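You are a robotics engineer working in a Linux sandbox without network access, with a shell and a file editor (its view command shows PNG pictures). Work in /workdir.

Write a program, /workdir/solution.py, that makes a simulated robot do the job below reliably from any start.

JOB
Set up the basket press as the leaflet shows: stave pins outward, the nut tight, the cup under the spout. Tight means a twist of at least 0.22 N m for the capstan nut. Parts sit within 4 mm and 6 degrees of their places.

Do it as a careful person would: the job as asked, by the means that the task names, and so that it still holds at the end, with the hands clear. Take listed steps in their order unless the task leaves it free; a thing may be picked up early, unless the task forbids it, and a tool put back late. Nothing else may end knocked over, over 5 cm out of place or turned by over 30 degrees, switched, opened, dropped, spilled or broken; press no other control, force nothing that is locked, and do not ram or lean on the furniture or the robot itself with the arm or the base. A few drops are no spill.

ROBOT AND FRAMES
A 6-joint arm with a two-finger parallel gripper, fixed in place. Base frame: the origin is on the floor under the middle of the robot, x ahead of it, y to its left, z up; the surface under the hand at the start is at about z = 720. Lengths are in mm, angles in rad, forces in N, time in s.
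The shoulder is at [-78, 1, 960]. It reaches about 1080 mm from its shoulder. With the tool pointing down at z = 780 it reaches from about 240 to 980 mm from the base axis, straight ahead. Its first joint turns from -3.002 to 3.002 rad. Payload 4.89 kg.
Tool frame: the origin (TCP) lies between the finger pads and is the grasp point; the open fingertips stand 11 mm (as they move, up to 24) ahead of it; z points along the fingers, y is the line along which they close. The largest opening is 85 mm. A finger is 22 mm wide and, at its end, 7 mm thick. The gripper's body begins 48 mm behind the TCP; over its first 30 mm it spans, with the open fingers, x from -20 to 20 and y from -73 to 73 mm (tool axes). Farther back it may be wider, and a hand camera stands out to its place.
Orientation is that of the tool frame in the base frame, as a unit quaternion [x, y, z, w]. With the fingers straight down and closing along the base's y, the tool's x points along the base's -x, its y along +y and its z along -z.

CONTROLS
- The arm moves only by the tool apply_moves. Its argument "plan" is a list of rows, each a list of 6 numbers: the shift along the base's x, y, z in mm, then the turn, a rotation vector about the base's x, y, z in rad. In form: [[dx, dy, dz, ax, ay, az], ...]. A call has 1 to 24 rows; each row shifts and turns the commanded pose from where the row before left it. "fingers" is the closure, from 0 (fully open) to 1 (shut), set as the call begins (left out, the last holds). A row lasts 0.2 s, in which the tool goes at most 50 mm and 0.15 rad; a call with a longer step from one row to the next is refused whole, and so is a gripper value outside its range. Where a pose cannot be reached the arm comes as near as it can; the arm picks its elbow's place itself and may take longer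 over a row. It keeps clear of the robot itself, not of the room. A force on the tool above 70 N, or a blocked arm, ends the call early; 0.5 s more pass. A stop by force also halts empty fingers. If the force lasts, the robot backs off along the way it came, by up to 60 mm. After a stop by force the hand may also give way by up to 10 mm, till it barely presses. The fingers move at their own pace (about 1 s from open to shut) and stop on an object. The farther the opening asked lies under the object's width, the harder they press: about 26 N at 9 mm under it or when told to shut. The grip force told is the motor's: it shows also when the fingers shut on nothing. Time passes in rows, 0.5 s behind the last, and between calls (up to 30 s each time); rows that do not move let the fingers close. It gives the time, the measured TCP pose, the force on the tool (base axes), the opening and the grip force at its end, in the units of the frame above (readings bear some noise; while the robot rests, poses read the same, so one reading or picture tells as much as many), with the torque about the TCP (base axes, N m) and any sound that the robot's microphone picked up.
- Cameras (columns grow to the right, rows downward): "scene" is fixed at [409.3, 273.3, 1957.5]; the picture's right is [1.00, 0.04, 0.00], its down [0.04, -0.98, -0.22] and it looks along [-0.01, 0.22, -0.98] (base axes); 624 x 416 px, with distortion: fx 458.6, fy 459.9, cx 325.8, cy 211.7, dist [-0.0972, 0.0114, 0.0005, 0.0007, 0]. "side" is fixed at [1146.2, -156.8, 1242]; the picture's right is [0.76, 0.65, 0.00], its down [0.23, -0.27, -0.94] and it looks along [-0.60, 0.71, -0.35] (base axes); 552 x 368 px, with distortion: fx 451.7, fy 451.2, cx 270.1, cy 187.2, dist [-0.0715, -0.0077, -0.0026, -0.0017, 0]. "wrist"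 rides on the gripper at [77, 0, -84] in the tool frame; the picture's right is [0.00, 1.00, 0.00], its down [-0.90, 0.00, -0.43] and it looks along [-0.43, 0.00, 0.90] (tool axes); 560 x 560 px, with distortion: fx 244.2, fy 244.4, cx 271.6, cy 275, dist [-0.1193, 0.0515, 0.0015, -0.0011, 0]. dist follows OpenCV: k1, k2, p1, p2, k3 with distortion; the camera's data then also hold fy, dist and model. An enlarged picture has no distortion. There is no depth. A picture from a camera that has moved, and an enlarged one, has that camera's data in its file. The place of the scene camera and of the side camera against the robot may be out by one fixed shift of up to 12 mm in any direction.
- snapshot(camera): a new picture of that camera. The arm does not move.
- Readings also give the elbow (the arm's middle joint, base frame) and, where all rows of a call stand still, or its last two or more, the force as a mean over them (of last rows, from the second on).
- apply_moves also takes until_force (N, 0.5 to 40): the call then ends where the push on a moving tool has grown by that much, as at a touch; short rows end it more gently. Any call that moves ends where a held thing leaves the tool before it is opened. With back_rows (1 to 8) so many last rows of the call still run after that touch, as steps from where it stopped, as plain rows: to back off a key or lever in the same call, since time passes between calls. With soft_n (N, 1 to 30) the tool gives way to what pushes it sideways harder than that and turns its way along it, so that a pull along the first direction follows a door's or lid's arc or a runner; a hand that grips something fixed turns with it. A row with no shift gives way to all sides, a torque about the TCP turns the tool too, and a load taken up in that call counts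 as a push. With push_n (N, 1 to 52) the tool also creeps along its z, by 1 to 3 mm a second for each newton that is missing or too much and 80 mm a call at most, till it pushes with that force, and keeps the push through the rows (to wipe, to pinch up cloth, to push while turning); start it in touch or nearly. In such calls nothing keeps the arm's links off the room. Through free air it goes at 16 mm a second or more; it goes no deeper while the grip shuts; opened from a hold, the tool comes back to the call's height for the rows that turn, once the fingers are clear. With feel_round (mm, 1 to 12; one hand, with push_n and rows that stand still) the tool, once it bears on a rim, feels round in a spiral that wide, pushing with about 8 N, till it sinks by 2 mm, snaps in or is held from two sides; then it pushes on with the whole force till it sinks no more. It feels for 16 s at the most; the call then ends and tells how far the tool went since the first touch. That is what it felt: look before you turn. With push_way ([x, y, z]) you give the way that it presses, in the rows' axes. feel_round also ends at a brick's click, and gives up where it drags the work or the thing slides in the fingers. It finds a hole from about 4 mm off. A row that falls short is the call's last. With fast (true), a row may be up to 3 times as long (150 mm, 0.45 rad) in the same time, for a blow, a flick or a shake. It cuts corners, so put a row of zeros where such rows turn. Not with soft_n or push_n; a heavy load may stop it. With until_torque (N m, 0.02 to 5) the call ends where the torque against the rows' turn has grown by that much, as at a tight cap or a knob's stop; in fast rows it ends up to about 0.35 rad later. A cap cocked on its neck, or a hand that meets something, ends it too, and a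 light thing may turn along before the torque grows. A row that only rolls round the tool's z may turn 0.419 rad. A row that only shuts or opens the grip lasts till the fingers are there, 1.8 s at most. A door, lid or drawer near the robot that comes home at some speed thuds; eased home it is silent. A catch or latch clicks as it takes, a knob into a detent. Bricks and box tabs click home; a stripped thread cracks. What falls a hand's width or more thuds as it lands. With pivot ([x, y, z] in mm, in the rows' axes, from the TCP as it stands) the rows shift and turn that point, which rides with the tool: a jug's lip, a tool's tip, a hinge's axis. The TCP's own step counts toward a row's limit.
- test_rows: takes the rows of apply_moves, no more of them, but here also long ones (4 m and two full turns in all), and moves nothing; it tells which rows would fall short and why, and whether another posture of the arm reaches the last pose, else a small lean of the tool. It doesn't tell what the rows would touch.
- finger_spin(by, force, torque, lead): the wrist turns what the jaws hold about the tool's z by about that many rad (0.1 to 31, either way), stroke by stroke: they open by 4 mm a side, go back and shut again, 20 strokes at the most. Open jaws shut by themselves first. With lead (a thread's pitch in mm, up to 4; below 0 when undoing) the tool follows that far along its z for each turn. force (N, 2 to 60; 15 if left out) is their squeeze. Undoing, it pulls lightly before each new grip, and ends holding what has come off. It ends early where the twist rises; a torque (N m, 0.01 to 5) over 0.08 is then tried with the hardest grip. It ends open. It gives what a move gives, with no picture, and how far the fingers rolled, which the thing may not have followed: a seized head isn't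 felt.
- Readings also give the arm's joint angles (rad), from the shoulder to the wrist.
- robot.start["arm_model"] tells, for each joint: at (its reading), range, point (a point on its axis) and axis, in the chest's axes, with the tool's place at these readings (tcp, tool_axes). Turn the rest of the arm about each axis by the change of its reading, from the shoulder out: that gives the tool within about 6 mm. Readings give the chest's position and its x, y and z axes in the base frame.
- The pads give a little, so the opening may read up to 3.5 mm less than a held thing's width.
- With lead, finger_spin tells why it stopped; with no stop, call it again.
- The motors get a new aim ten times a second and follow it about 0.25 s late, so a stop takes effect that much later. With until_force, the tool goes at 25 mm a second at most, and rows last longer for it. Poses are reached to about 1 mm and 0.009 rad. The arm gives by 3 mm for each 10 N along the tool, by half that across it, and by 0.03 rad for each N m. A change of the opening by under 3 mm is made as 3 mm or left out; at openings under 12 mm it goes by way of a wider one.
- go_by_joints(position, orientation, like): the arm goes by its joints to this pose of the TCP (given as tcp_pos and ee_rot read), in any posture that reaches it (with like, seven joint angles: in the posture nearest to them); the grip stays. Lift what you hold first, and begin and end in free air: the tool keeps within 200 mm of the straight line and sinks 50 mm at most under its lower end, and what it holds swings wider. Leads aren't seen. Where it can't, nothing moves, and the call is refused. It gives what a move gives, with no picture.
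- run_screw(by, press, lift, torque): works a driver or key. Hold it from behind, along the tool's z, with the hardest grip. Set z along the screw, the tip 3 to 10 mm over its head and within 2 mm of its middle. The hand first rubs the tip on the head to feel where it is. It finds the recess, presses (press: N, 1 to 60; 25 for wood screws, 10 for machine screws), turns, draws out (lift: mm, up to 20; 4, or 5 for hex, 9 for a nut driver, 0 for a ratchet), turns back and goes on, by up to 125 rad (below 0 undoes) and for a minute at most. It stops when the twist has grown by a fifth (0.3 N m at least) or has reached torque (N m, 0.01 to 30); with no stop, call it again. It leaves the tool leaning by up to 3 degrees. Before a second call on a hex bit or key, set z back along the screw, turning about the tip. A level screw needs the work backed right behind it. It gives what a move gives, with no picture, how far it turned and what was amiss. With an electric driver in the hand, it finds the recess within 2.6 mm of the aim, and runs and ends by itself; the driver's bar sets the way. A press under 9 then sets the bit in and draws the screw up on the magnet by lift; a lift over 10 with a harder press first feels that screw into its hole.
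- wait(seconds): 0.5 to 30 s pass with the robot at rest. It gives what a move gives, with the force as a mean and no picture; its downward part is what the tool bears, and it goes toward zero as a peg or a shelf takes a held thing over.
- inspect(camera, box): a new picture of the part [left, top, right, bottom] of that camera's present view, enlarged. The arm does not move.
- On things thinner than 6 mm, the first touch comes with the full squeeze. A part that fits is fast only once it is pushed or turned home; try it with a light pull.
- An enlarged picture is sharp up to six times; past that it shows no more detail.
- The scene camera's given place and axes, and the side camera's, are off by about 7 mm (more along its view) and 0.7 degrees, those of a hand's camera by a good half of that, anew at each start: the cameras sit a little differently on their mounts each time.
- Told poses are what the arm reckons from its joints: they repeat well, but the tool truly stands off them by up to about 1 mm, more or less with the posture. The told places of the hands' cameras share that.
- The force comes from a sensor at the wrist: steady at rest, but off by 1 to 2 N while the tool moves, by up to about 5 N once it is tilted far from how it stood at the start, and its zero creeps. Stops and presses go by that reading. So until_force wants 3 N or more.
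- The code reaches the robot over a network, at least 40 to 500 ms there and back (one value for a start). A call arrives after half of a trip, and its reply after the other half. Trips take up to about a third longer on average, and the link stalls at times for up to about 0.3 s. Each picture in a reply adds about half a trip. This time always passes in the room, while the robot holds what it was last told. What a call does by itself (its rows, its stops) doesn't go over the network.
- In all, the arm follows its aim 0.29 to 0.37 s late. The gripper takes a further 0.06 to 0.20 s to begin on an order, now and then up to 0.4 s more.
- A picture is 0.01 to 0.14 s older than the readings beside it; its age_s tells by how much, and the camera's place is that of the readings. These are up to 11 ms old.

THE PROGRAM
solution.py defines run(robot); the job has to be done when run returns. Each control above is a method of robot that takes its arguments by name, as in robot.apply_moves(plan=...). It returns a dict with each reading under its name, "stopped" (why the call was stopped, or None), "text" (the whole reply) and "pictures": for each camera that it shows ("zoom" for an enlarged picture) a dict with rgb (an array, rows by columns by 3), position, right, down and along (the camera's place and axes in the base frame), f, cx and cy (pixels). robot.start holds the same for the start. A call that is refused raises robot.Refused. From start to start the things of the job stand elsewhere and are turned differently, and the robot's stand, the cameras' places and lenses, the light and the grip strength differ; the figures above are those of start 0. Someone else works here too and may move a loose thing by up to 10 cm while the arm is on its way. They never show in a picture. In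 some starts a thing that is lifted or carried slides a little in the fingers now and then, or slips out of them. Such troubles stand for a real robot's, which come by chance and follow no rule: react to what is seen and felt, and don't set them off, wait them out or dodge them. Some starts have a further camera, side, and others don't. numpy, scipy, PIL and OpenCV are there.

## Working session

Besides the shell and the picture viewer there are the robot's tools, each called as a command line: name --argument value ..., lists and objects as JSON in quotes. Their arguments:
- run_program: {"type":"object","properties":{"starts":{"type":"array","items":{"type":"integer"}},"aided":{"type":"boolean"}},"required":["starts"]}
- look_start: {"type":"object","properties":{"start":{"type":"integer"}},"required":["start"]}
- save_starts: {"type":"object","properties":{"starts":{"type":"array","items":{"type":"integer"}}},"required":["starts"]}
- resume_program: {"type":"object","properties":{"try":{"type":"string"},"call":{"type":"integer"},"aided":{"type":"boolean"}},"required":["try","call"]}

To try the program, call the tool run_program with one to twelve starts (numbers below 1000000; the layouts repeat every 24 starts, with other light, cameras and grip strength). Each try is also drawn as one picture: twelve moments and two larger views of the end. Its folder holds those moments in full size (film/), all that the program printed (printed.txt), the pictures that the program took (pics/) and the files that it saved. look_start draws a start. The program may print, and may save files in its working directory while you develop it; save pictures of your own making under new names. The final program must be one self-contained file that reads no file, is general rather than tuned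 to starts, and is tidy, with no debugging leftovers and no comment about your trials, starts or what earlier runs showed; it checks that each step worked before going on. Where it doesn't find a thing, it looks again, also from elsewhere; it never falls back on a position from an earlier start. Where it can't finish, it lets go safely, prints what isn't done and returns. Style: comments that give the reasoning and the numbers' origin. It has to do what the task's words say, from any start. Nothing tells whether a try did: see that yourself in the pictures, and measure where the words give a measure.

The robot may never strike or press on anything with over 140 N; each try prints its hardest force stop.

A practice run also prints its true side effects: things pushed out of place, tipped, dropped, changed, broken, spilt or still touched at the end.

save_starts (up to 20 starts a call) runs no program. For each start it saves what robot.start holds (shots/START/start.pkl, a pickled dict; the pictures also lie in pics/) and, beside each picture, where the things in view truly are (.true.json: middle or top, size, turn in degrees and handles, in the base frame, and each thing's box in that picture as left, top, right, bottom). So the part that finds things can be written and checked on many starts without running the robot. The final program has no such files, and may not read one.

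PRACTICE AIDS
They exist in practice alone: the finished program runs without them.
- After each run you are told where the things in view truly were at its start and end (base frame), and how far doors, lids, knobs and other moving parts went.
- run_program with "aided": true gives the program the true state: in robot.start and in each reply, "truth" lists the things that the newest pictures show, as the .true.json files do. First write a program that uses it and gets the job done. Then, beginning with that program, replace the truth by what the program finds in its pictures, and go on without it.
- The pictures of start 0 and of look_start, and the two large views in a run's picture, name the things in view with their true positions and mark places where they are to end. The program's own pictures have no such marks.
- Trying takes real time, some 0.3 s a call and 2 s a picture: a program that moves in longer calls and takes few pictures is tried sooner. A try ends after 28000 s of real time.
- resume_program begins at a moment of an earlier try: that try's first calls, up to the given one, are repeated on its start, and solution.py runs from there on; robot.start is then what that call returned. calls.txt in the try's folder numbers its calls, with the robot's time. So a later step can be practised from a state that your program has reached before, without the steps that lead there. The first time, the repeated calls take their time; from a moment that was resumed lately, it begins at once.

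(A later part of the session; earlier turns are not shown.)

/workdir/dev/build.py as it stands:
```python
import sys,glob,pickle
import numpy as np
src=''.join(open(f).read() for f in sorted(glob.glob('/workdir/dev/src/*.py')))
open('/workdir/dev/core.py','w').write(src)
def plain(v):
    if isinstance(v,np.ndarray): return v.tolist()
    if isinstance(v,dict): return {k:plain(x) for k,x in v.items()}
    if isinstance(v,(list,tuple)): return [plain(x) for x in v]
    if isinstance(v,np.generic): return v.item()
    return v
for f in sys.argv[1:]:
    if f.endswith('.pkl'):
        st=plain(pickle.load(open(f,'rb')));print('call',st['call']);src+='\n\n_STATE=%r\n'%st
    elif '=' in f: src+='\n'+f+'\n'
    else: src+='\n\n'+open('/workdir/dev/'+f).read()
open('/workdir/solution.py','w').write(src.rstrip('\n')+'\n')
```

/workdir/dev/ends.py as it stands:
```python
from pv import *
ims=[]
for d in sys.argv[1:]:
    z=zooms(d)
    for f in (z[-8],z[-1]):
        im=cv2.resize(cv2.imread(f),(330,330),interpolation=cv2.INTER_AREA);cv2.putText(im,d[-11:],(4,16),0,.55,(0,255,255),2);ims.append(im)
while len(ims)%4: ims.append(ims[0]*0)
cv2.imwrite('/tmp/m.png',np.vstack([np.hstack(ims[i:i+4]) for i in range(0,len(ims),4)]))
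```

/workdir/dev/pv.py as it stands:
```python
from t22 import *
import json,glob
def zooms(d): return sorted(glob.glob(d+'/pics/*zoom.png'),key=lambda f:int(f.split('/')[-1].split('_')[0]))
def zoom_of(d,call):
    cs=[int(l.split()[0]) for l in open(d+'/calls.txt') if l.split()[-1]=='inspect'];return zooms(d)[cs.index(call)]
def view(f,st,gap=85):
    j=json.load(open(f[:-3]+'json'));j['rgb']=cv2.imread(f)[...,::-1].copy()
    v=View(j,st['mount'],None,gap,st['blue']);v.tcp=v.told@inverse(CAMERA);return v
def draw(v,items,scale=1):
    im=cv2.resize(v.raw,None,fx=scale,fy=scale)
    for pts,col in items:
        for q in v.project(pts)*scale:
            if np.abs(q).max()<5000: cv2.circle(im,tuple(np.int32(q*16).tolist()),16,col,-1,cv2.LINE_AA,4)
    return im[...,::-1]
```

run_program --starts '[65,66,67,68,69,70,71,72]'

```text
start 65: the program ran to its end; ended at 1401 s after 744 calls; force stops 0; side effects: none; picture: runs/044_start65/film.png
truly, at the start (base frame, mm): press stave middle [251.0, 386.0, 769.0], turned 120.0 degrees; press stave middle [520.0, 389.0, 769.0], turned -120.0 degrees; press stave middle [623.0, 463.0, 769.0], turned 145.0 degrees; press stave middle [619.0, 309.0, 769.0], turned 109.0 degrees; press stave middle [831.0, 214.0, 769.0], turned 61.0 degrees; press stave middle [472.0, 558.0, 769.0], turned 113.0 degrees; press stave middle [721.0, 447.0, 769.0], turned 177.0 degrees; press stave middle [574.0, 230.0, 769.0], turned -134.0 degrees; press stave middle [715.0, 342.0, 769.0], turned 166.0 degrees; press stave middle [540.0, 541.0, 769.0], turned -157.0 degrees; steel hoop middle [1106.0, -119.0, 729.0], turned -61.0 degrees; pulp bag middle [344.0, 311.0, 745.0], turned 37.0 degrees; half plate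 middle [786.0, -138.0, 734.0], turned -47.0 degrees; pressing block middle [566.0, 58.0, 735.0], turned 155.0 degrees; pulp bag middle [417.0, 220.0, 745.0], turned -60.0 degrees; half plate middle [966.0, -280.0, 734.0], turned -79.0 degrees
truly, at the end (base frame, mm): press stave middle [763.0, 131.0, 841.0], turned -117.0 degrees; press stave middle [750.0, 212.0, 841.0], turned -45.0 degrees; press stave middle [712.0, 233.0, 841.0], turned -9.0 degrees; press stave middle [650.0, 113.0, 841.0], turned 135.0 degrees; press stave middle [668.0, 225.0, 841.0], turned 27.0 degrees; press stave middle [769.0, 173.0, 841.0], turned -81.0 degrees; press stave middle [732.0, 100.0, 841.0], turned -153.0 degrees; press stave middle [689.0, 93.0, 841.0], turned 171.0 degrees; press stave middle [630.0, 151.0, 841.0], turned 99.0 degrees; press stave middle [637.0, 195.0, 841.0], turned 63.0 degrees; steel hoop middle [702.0, 162.0, 873.0], turned 135.0 degrees; pulp bag middle [677.0, 140.0, 835.0], turned 134.0 degrees; half plate middle [677.0, 139.0, 874.0], turned 135.0 degrees; pressing block middle [683.0, 178.0, 903.0], turned 136.0 degrees; pulp bag middle [723.0, 186.0, 835.0], turned -44.0 degrees; half plate middle [723.0, 185.0, 874.0], turned -45.0 degrees

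start 66: the program ran to its end; ended at 1582 s after 862 calls; force stops 0; side effects: none; picture: runs/044_start66/film.png
truly, at the start (base frame, mm): press stave middle [345.0, 574.0, 769.0], turned -94.0 degrees; press stave middle [245.0, 488.0, 769.0], turned 139.0 degrees; press stave middle [715.0, 435.0, 769.0], turned -168.0 degrees; press stave middle [388.0, 367.0, 769.0], turned -123.0 degrees; press stave middle [487.0, 308.0, 769.0], turned -75.0 degrees; press stave middle [569.0, 612.0, 769.0], turned 12.0 degrees; press stave middle [683.0, 505.0, 769.0], turned 100.0 degrees; press stave middle [566.0, 395.0, 769.0], turned -49.0 degrees; press stave middle [362.0, 421.0, 769.0], turned -131.0 degrees; press stave middle [521.0, 175.0, 769.0], turned -125.0 degrees; steel hoop middle [1045.0, -19.0, 729.0], turned -123.0 degrees; pulp bag middle [288.0, 395.0, 745.0], turned 146.0 degrees; half plate middle [752.0, -70.0, 734.0], turned -104.0 degrees; pressing block middle [554.0, 135.0, 735.0], turned -58.0 degrees; pulp bag middle [424.0, 262.0, 745.0], turned -27.0 degrees; half plate middle [912.0, 189.0, 734.0], turned 98.0 degrees
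truly, at the end (base frame, mm): press stave middle [602.0, 301.0, 841.0], turned 63.0 degrees; press stave middle [714.0, 319.0, 841.0], turned -45.0 degrees; press stave middle [615.0, 219.0, 841.0], turned 135.0 degrees; press stave middle [697.0, 205.0, 841.0], turned -153.0 degrees; press stave middle [676.0, 339.0, 841.0], turned -9.0 degrees; press stave middle [734.0, 280.0, 841.0], turned -81.0 degrees; press stave middle [596.0, 257.0, 841.0], turned 99.0 degrees; press stave middle [632.0, 331.0, 841.0], turned 27.0 degrees; press stave middle [653.0, 199.0, 841.0], turned 171.0 degrees; press stave middle [727.0, 236.0, 841.0], turned -117.0 degrees; steel hoop middle [666.0, 268.0, 873.0], turned -45.0 degrees; pulp bag middle [687.0, 293.0, 835.0], turned -43.0 degrees; half plate middle [642.0, 246.0, 874.0], turned 135.0 degrees; pressing block middle [680.0, 253.0, 903.0], turned -45.0 degrees; pulp bag middle [641.0, 246.0, 835.0], turned 135.0 degrees; half plate middle [687.0, 292.0, 874.0], turned -46.0 degrees

start 67: the program ran to its end; ended at 1420 s after 764 calls; force stops 0; side effects: none; picture: runs/044_start67/film.png
truly, at the start (base frame, mm): press stave middle [112.0, 757.0, 769.0], turned 164.0 degrees; press stave middle [109.0, 359.0, 769.0], turned -173.0 degrees; press stave middle [-64.0, 481.0, 769.0], turned -83.0 degrees; press stave middle [290.0, 595.0, 769.0], turned -130.0 degrees; press stave middle [-14.0, 542.0, 769.0], turned 14.0 degrees; press stave middle [168.0, 470.0, 769.0], turned -24.0 degrees; press stave middle [271.0, 651.0, 769.0], turned -40.0 degrees; press stave middle [29.0, 755.0, 769.0], turned 36.0 degrees; press stave middle [384.0, 711.0, 769.0], turned 47.0 degrees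; press stave middle [308.0, 726.0, 769.0], turned 93.0 degrees; steel hoop middle [731.0, 645.0, 729.0], turned -7.0 degrees; pulp bag middle [66.0, 420.0, 745.0], turned -9.0 degrees; half plate middle [682.0, 393.0, 734.0], turned -146.0 degrees; pressing block middle [267.0, 459.0, 735.0], turned -114.0 degrees; pulp bag middle [215.0, 382.0, 745.0], turned 5.0 degrees; half plate middle [806.0, 416.0, 734.0], turned -102.0 degrees
truly, at the end (base frame, mm): press stave middle [363.0, 538.0, 841.0], turned 108.0 degrees; press stave middle [363.0, 581.0, 841.0], turned 72.0 degrees; press stave middle [430.0, 630.0, 841.0], turned 0.0 degrees; press stave middle [389.0, 503.0, 841.0], turned 144.0 degrees; press stave middle [471.0, 503.0, 841.0], turned -144.0 degrees; press stave middle [497.0, 538.0, 841.0], turned -108.0 degrees; press stave middle [471.0, 617.0, 841.0], turned -36.0 degrees; press stave middle [430.0, 490.0, 841.0], turned 180.0 degrees; press stave middle [388.0, 617.0, 841.0], turned 36.0 degrees; press stave middle [497.0, 582.0, 841.0], turned -72.0 degrees; steel hoop middle [430.0, 561.0, 873.0], turned 0.0 degrees; pulp bag middle [430.0, 527.0, 835.0], turned 179.0 degrees; half plate middle [431.0, 593.0, 874.0], turned 0.0 degrees; pressing block middle [453.0, 559.0, 903.0], turned 0.0 degrees; pulp bag middle [430.0, 593.0, 835.0], turned -1.0 degrees; half plate middle [430.0, 527.0, 874.0], turned -180.0 degrees

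start 68: the program ran to its end; ended at 1424 s after 796 calls; force stops 0; side effects: none; picture: runs/044_start68/film.png
truly, at the start (base frame, mm): press stave middle [673.0, 329.0, 769.0], turned 60.0 degrees; press stave middle [770.0, 640.0, 769.0], turned 37.0 degrees; press stave middle [414.0, 338.0, 769.0], turned 44.0 degrees; press stave middle [476.0, 263.0, 769.0], turned -162.0 degrees; press stave middle [592.0, 192.0, 769.0], turned 127.0 degrees; press stave middle [444.0, 551.0, 769.0], turned -123.0 degrees; press stave middle [573.0, 759.0, 769.0], turned -81.0 degrees; press stave middle [776.0, 440.0, 769.0], turned 83.0 degrees; press stave middle [515.0, 571.0, 769.0], turned 39.0 degrees; press stave middle [564.0, 482.0, 769.0], turned -77.0 degrees; steel hoop middle [1082.0, 3.0, 729.0], turned 132.0 degrees; pulp bag middle [334.0, 430.0, 745.0], turned -69.0 degrees; half plate middle [860.0, -26.0, 734.0], turned 72.0 degrees; pressing block middle [521.0, 188.0, 735.0], turned 52.0 degrees; pulp bag middle [526.0, 336.0, 745.0], turned 151.0 degrees; half plate middle [1010.0, -133.0, 734.0], turned 158.0 degrees
truly, at the end (base frame, mm): press stave middle [708.0, 266.0, 841.0], turned 62.0 degrees; press stave middle [820.0, 283.0, 841.0], turned -45.0 degrees; press stave middle [701.0, 222.0, 841.0], turned 99.0 degrees; press stave middle [833.0, 201.0, 841.0], turned -117.0 degrees; press stave middle [802.0, 171.0, 841.0], turned -153.0 degrees; press stave middle [841.0, 244.0, 841.0], turned -81.0 degrees; press stave middle [760.0, 164.0, 841.0], turned 171.0 degrees; press stave middle [782.0, 303.0, 841.0], turned -9.0 degrees; press stave middle [739.0, 296.0, 841.0], turned 27.0 degrees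; press stave middle [721.0, 184.0, 841.0], turned 135.0 degrees; steel hoop middle [770.0, 233.0, 873.0], turned -45.0 degrees; pulp bag middle [795.0, 257.0, 835.0], turned -45.0 degrees; half plate middle [748.0, 210.0, 874.0], turned 135.0 degrees; pressing block middle [755.0, 250.0, 903.0], turned 136.0 degrees; pulp bag middle [749.0, 210.0, 835.0], turned 136.0 degrees; half plate middle [794.0, 256.0, 874.0], turned -45.0 degrees

start 69: the program ran to its end; ended at 1653 s after 808 calls; force stops 0; side effects: none; picture: runs/044_start69/film.png
truly, at the start (base frame, mm): press stave middle [142.0, 746.0, 769.0], turned -158.0 degrees; press stave middle [316.0, 775.0, 769.0], turned -171.0 degrees; press stave middle [-44.0, 429.0, 769.0], turned 119.0 degrees; press stave middle [176.0, 466.0, 769.0], turned 6.0 degrees; press stave middle [227.0, 736.0, 769.0], turned -73.0 degrees; press stave middle [73.0, 776.0, 769.0], turned 176.0 degrees; press stave middle [-174.0, 852.0, 769.0], turned 132.0 degrees; press stave middle [390.0, 769.0, 769.0], turned -90.0 degrees; press stave middle [-4.0, 768.0, 769.0], turned 26.0 degrees; press stave middle [192.0, 411.0, 769.0], turned 41.0 degrees; steel hoop middle [727.0, 765.0, 729.0], turned 9.0 degrees; pulp bag middle [-118.0, 561.0, 745.0], turned -97.0 degrees; half plate middle [517.0, 462.0, 734.0], turned -170.0 degrees; pressing block middle [580.0, 588.0, 735.0], turned 165.0 degrees; pulp bag middle [52.0, 475.0, 745.0], turned -168.0 degrees; half plate middle [689.0, 461.0, 734.0], turned -24.0 degrees
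truly, at the end (base frame, mm): press stave middle [289.0, 667.0, 841.0], turned 36.0 degrees; press stave middle [263.0, 631.0, 841.0], turned 72.0 degrees; press stave middle [397.0, 631.0, 841.0], turned -72.0 degrees; press stave middle [330.0, 681.0, 841.0], turned 0.0 degrees; press stave middle [371.0, 667.0, 841.0], turned -36.0 degrees; press stave middle [397.0, 588.0, 841.0], turned -108.0 degrees; press stave middle [330.0, 540.0, 841.0], turned 180.0 degrees; press stave middle [372.0, 553.0, 841.0], turned -144.0 degrees; press stave middle [264.0, 588.0, 841.0], turned 108.0 degrees; press stave middle [289.0, 553.0, 841.0], turned 144.0 degrees; steel hoop middle [332.0, 609.0, 873.0], turned -180.0 degrees; pulp bag middle [331.0, 577.0, 835.0], turned 180.0 degrees; half plate middle [330.0, 577.0, 874.0], turned -180.0 degrees; pressing block middle [307.0, 608.0, 903.0], turned 1.0 degrees; pulp bag middle [329.0, 644.0, 835.0], turned -1.0 degrees; half plate middle [330.0, 641.0, 874.0], turned 0.0 degrees

start 70: the program ran to its end; ended at 1519 s after 843 calls; force stops 0; side effects: none; picture: runs/044_start70/film.png
truly, at the start (base frame, mm): press stave middle [671.0, 440.0, 769.0], turned 136.0 degrees; press stave middle [701.0, 204.0, 769.0], turned 102.0 degrees; press stave middle [896.0, 292.0, 769.0], turned 94.0 degrees; press stave middle [526.0, 441.0, 769.0], turned -166.0 degrees; press stave middle [688.0, 331.0, 769.0], turned 32.0 degrees; press stave middle [841.0, 264.0, 769.0], turned -49.0 degrees; press stave middle [758.0, 60.0, 769.0], turned -65.0 degrees; press stave middle [812.0, -61.0, 769.0], turned 180.0 degrees; press stave middle [806.0, -154.0, 769.0], turned 41.0 degrees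; press stave middle [835.0, 38.0, 769.0], turned -157.0 degrees; steel hoop middle [683.0, -537.0, 729.0], turned 88.0 degrees; pulp bag middle [499.0, 334.0, 745.0], turned -53.0 degrees; half plate middle [518.0, -303.0, 734.0], turned -85.0 degrees; pressing block middle [493.0, -144.0, 735.0], turned -31.0 degrees; pulp bag middle [506.0, 171.0, 745.0], turned -132.0 degrees; half plate middle [495.0, -488.0, 734.0], turned -66.0 degrees
truly, at the end (base frame, mm): press stave middle [603.0, -39.0, 841.0], turned 54.0 degrees; press stave middle [682.0, -147.0, 841.0], turned -162.0 degrees; press stave middle [717.0, -39.0, 841.0], turned -54.0 degrees; press stave middle [730.0, -80.0, 841.0], turned -90.0 degrees; press stave middle [682.0, -13.0, 841.0], turned -18.0 degrees; press stave middle [638.0, -147.0, 841.0], turned 162.0 degrees; press stave middle [717.0, -121.0, 841.0], turned -126.0 degrees; press stave middle [589.0, -80.0, 841.0], turned 89.0 degrees; press stave middle [602.0, -121.0, 841.0], turned 126.0 degrees; press stave middle [639.0, -12.0, 841.0], turned 18.0 degrees; steel hoop middle [661.0, -81.0, 873.0], turned -90.0 degrees; pulp bag middle [693.0, -79.0, 835.0], turned -89.0 degrees; half plate middle [628.0, -81.0, 874.0], turned 90.0 degrees; pressing block middle [660.0, -58.0, 903.0], turned -91.0 degrees; pulp bag middle [628.0, -79.0, 835.0], turned 90.0 degrees; half plate middle [693.0, -79.0, 874.0], turned -90.0 degrees

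start 71: the program ran to its end; ended at 1572 s after 854 calls; force stops 0; side effects: none; picture: runs/044_start71/film.png
truly, at the start (base frame, mm): press stave middle [448.0, 456.0, 769.0], turned -155.0 degrees; press stave middle [716.0, 349.0, 769.0], turned 50.0 degrees; press stave middle [390.0, 506.0, 769.0], turned 130.0 degrees; press stave middle [466.0, 112.0, 769.0], turned -18.0 degrees; press stave middle [297.0, 396.0, 769.0], turned 153.0 degrees; press stave middle [215.0, 416.0, 769.0], turned -110.0 degrees; press stave middle [275.0, 465.0, 769.0], turned -177.0 degrees; press stave middle [572.0, 511.0, 769.0], turned 148.0 degrees; press stave middle [431.0, 238.0, 769.0], turned 151.0 degrees; press stave middle [576.0, 360.0, 769.0], turned 81.0 degrees; steel hoop middle [983.0, -64.0, 729.0], turned 148.0 degrees; pulp bag middle [224.0, 548.0, 745.0], turned 20.0 degrees; half plate middle [708.0, -31.0, 734.0], turned 62.0 degrees; pressing block middle [405.0, 165.0, 735.0], turned -131.0 degrees; pulp bag middle [371.0, 329.0, 745.0], turned 112.0 degrees; half plate middle [866.0, -249.0, 734.0], turned 79.0 degrees
truly, at the end (base frame, mm): press stave middle [619.0, 163.0, 841.0], turned 171.0 degrees; press stave middle [699.0, 245.0, 841.0], turned -81.0 degrees; press stave middle [580.0, 183.0, 841.0], turned 135.0 degrees; press stave middle [567.0, 266.0, 841.0], turned 63.0 degrees; press stave middle [692.0, 202.0, 841.0], turned -117.0 degrees; press stave middle [680.0, 283.0, 841.0], turned -45.0 degrees; press stave middle [640.0, 303.0, 841.0], turned -9.0 degrees; press stave middle [597.0, 296.0, 841.0], turned 27.0 degrees; press stave middle [661.0, 171.0, 841.0], turned -153.0 degrees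; press stave middle [559.0, 223.0, 841.0], turned 99.0 degrees; steel hoop middle [629.0, 234.0, 873.0], turned 134.0 degrees; pulp bag middle [606.0, 210.0, 835.0], turned 135.0 degrees; half plate middle [607.0, 211.0, 874.0], turned 135.0 degrees; pressing block middle [614.0, 249.0, 903.0], turned 135.0 degrees; pulp bag middle [652.0, 257.0, 835.0], turned -44.0 degrees; half plate middle [651.0, 258.0, 874.0], turned -45.0 degrees

start 72: the program ran to its end; ended at 1441 s after 770 calls; force stops 0; side effects: none; picture: runs/044_start72/film.png
truly, at the start (base frame, mm): press stave middle [252.0, 820.0, 769.0], turned 85.0 degrees; press stave middle [357.0, 455.0, 769.0], turned 23.0 degrees; press stave middle [286.0, 585.0, 769.0], turned -53.0 degrees; press stave middle [115.0, 783.0, 769.0], turned 106.0 degrees; press stave middle [430.0, 769.0, 769.0], turned 69.0 degrees; press stave middle [48.0, 440.0, 769.0], turned 17.0 degrees; press stave middle [289.0, 652.0, 769.0], turned 57.0 degrees; press stave middle [302.0, 748.0, 769.0], turned 33.0 degrees; press stave middle [222.0, 639.0, 769.0], turned -25.0 degrees; press stave middle [142.0, 640.0, 769.0], turned 53.0 degrees; steel hoop middle [831.0, 629.0, 729.0], turned 85.0 degrees; pulp bag middle [-39.0, 493.0, 745.0], turned 61.0 degrees; half plate middle [675.0, 417.0, 734.0], turned -126.0 degrees; pressing block middle [514.0, 406.0, 735.0], turned 93.0 degrees; pulp bag middle [236.0, 480.0, 745.0], turned 154.0 degrees; half plate middle [808.0, 442.0, 734.0], turned -12.0 degrees
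truly, at the end (base frame, mm): press stave middle [389.0, 667.0, 841.0], turned 36.0 degrees; press stave middle [388.0, 553.0, 841.0], turned 144.0 degrees; press stave middle [363.0, 631.0, 841.0], turned 72.0 degrees; press stave middle [430.0, 680.0, 841.0], turned 0.0 degrees; press stave middle [472.0, 667.0, 841.0], turned -36.0 degrees; press stave middle [497.0, 631.0, 841.0], turned -72.0 degrees; press stave middle [430.0, 540.0, 841.0], turned 180.0 degrees; press stave middle [472.0, 553.0, 841.0], turned -144.0 degrees; press stave middle [363.0, 588.0, 841.0], turned 108.0 degrees; press stave middle [497.0, 588.0, 841.0], turned -108.0 degrees; steel hoop middle [431.0, 610.0, 873.0], turned 0.0 degrees; pulp bag middle [431.0, 577.0, 835.0], turned 180.0 degrees; half plate middle [432.0, 643.0, 874.0], turned 0.0 degrees; pressing block middle [410.0, 611.0, 903.0], turned -180.0 degrees; pulp bag middle [429.0, 644.0, 835.0], turned 3.0 degrees; half plate middle [431.0, 577.0, 874.0], turned 179.0 degrees
```

```bash
cd /workdir/dev; for d in ../runs/044_start*; do echo "== $d"; grep -E "PRINT|DONE|GAVE" $d/log.txt | cut -c1-220 | tail -25; done
```

```text
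== ../runs/044_start65
[1874] DONE
== ../runs/044_start66
[1398] PRINT Trying again: the nut doesn't go down into its place.
[2110] DONE
== ../runs/044_start67
[ 617] PRINT Trying again: the stave has left the fingers.
[1868] DONE
== ../runs/044_start68
[ 161] PRINT Trying again: the bag isn't between the fingers as planned.
[1844] DONE
== ../runs/044_start69
[1057] PRINT Trying again: the plate isn't between the fingers as planned.
[2307] DONE
== ../runs/044_start70
[2099] DONE
== ../runs/044_start71
[ 705] PRINT Trying again: the stave has left the fingers.
[1100] PRINT Trying again: the plate has left the fingers.
[1940] PRINT Trying again: the cup has slid too far in the fingers.
[1985] PRINT Trying again: the cup isn't between the fingers as planned.
[2113] DONE
== ../runs/044_start72
[1958] DONE
```

```bash
cd /workdir/dev; python3 ends.py ../runs/044_start*
```

```text
(no output)
```

View /tmp/m.png

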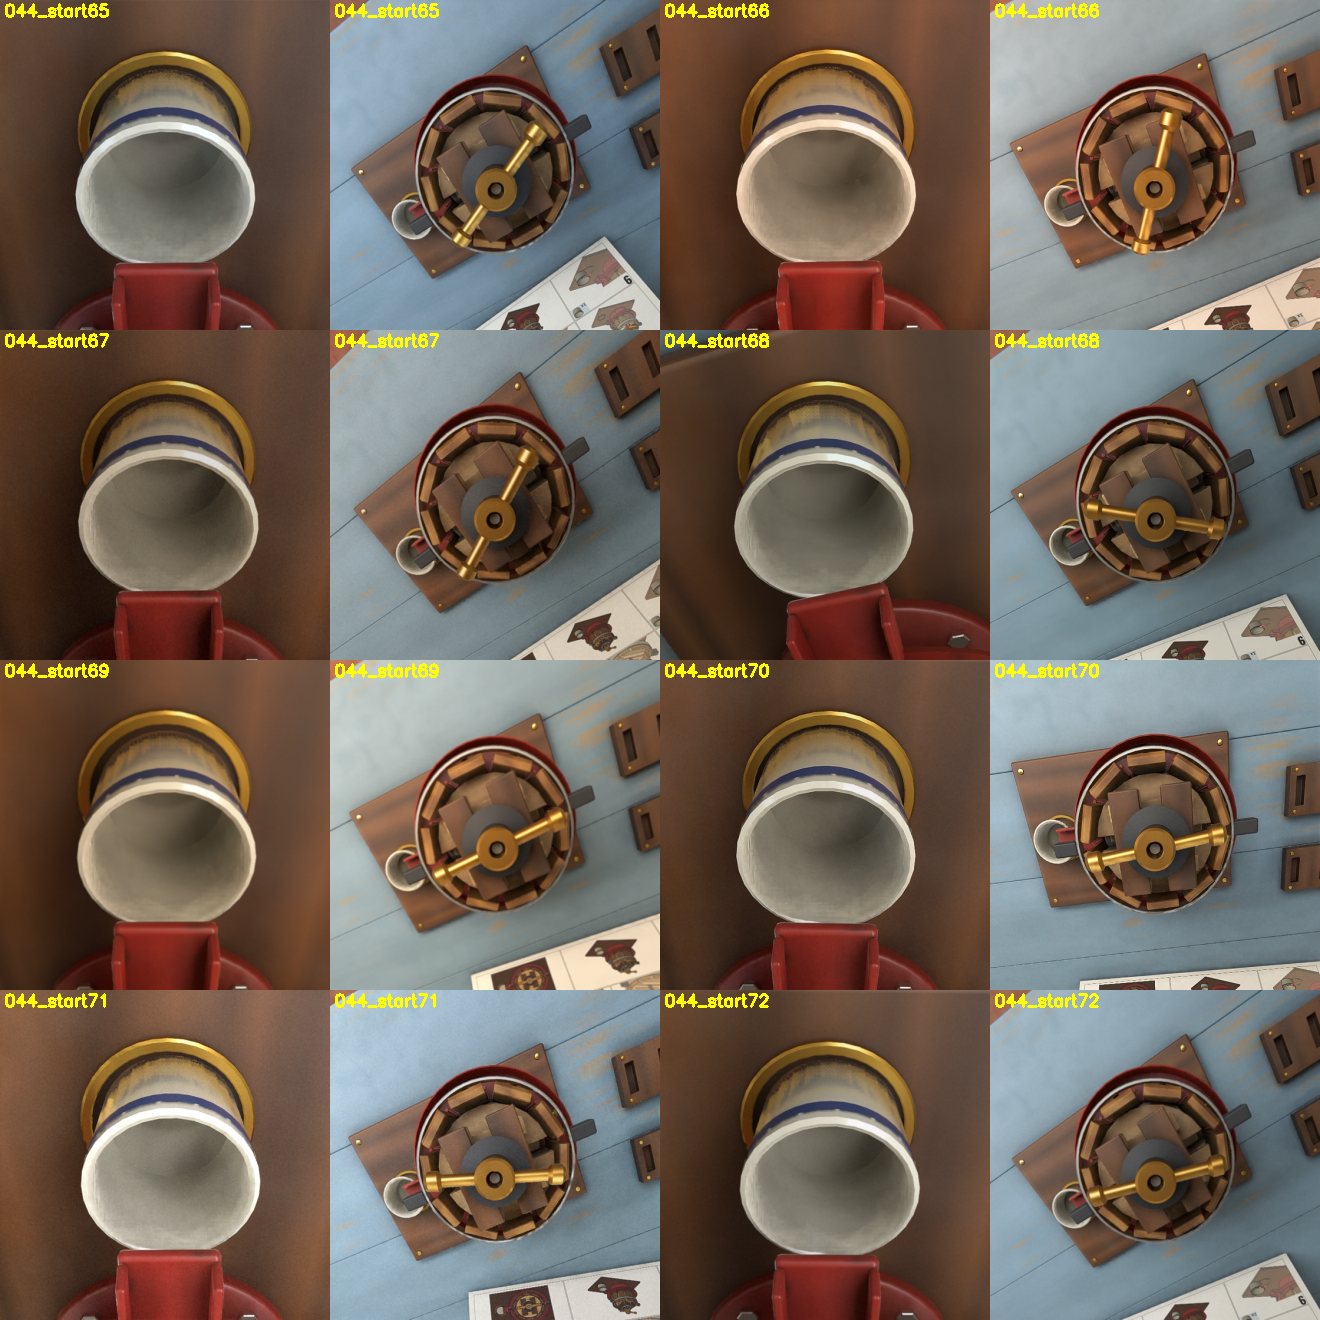

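```bash
cd /workdir/dev; python3 build.py; diff ../solution.py clean_044.py && echo same; wc -l ../solution.py; grep -nE "open\(|pickle|truth|import " ../solution.py
```

```text
same
2443 ../solution.py
12:import contextlib
13:import functools
14:import itertools
16:import cv2
17:import numpy as np
18:from scipy import sparse
19:from scipy.linalg import expm, logm
20:from scipy.sparse.csgraph import dijkstra
21:from scipy.spatial import ConvexHull, KDTree
22:from scipy.spatial.transform import Rotation
```

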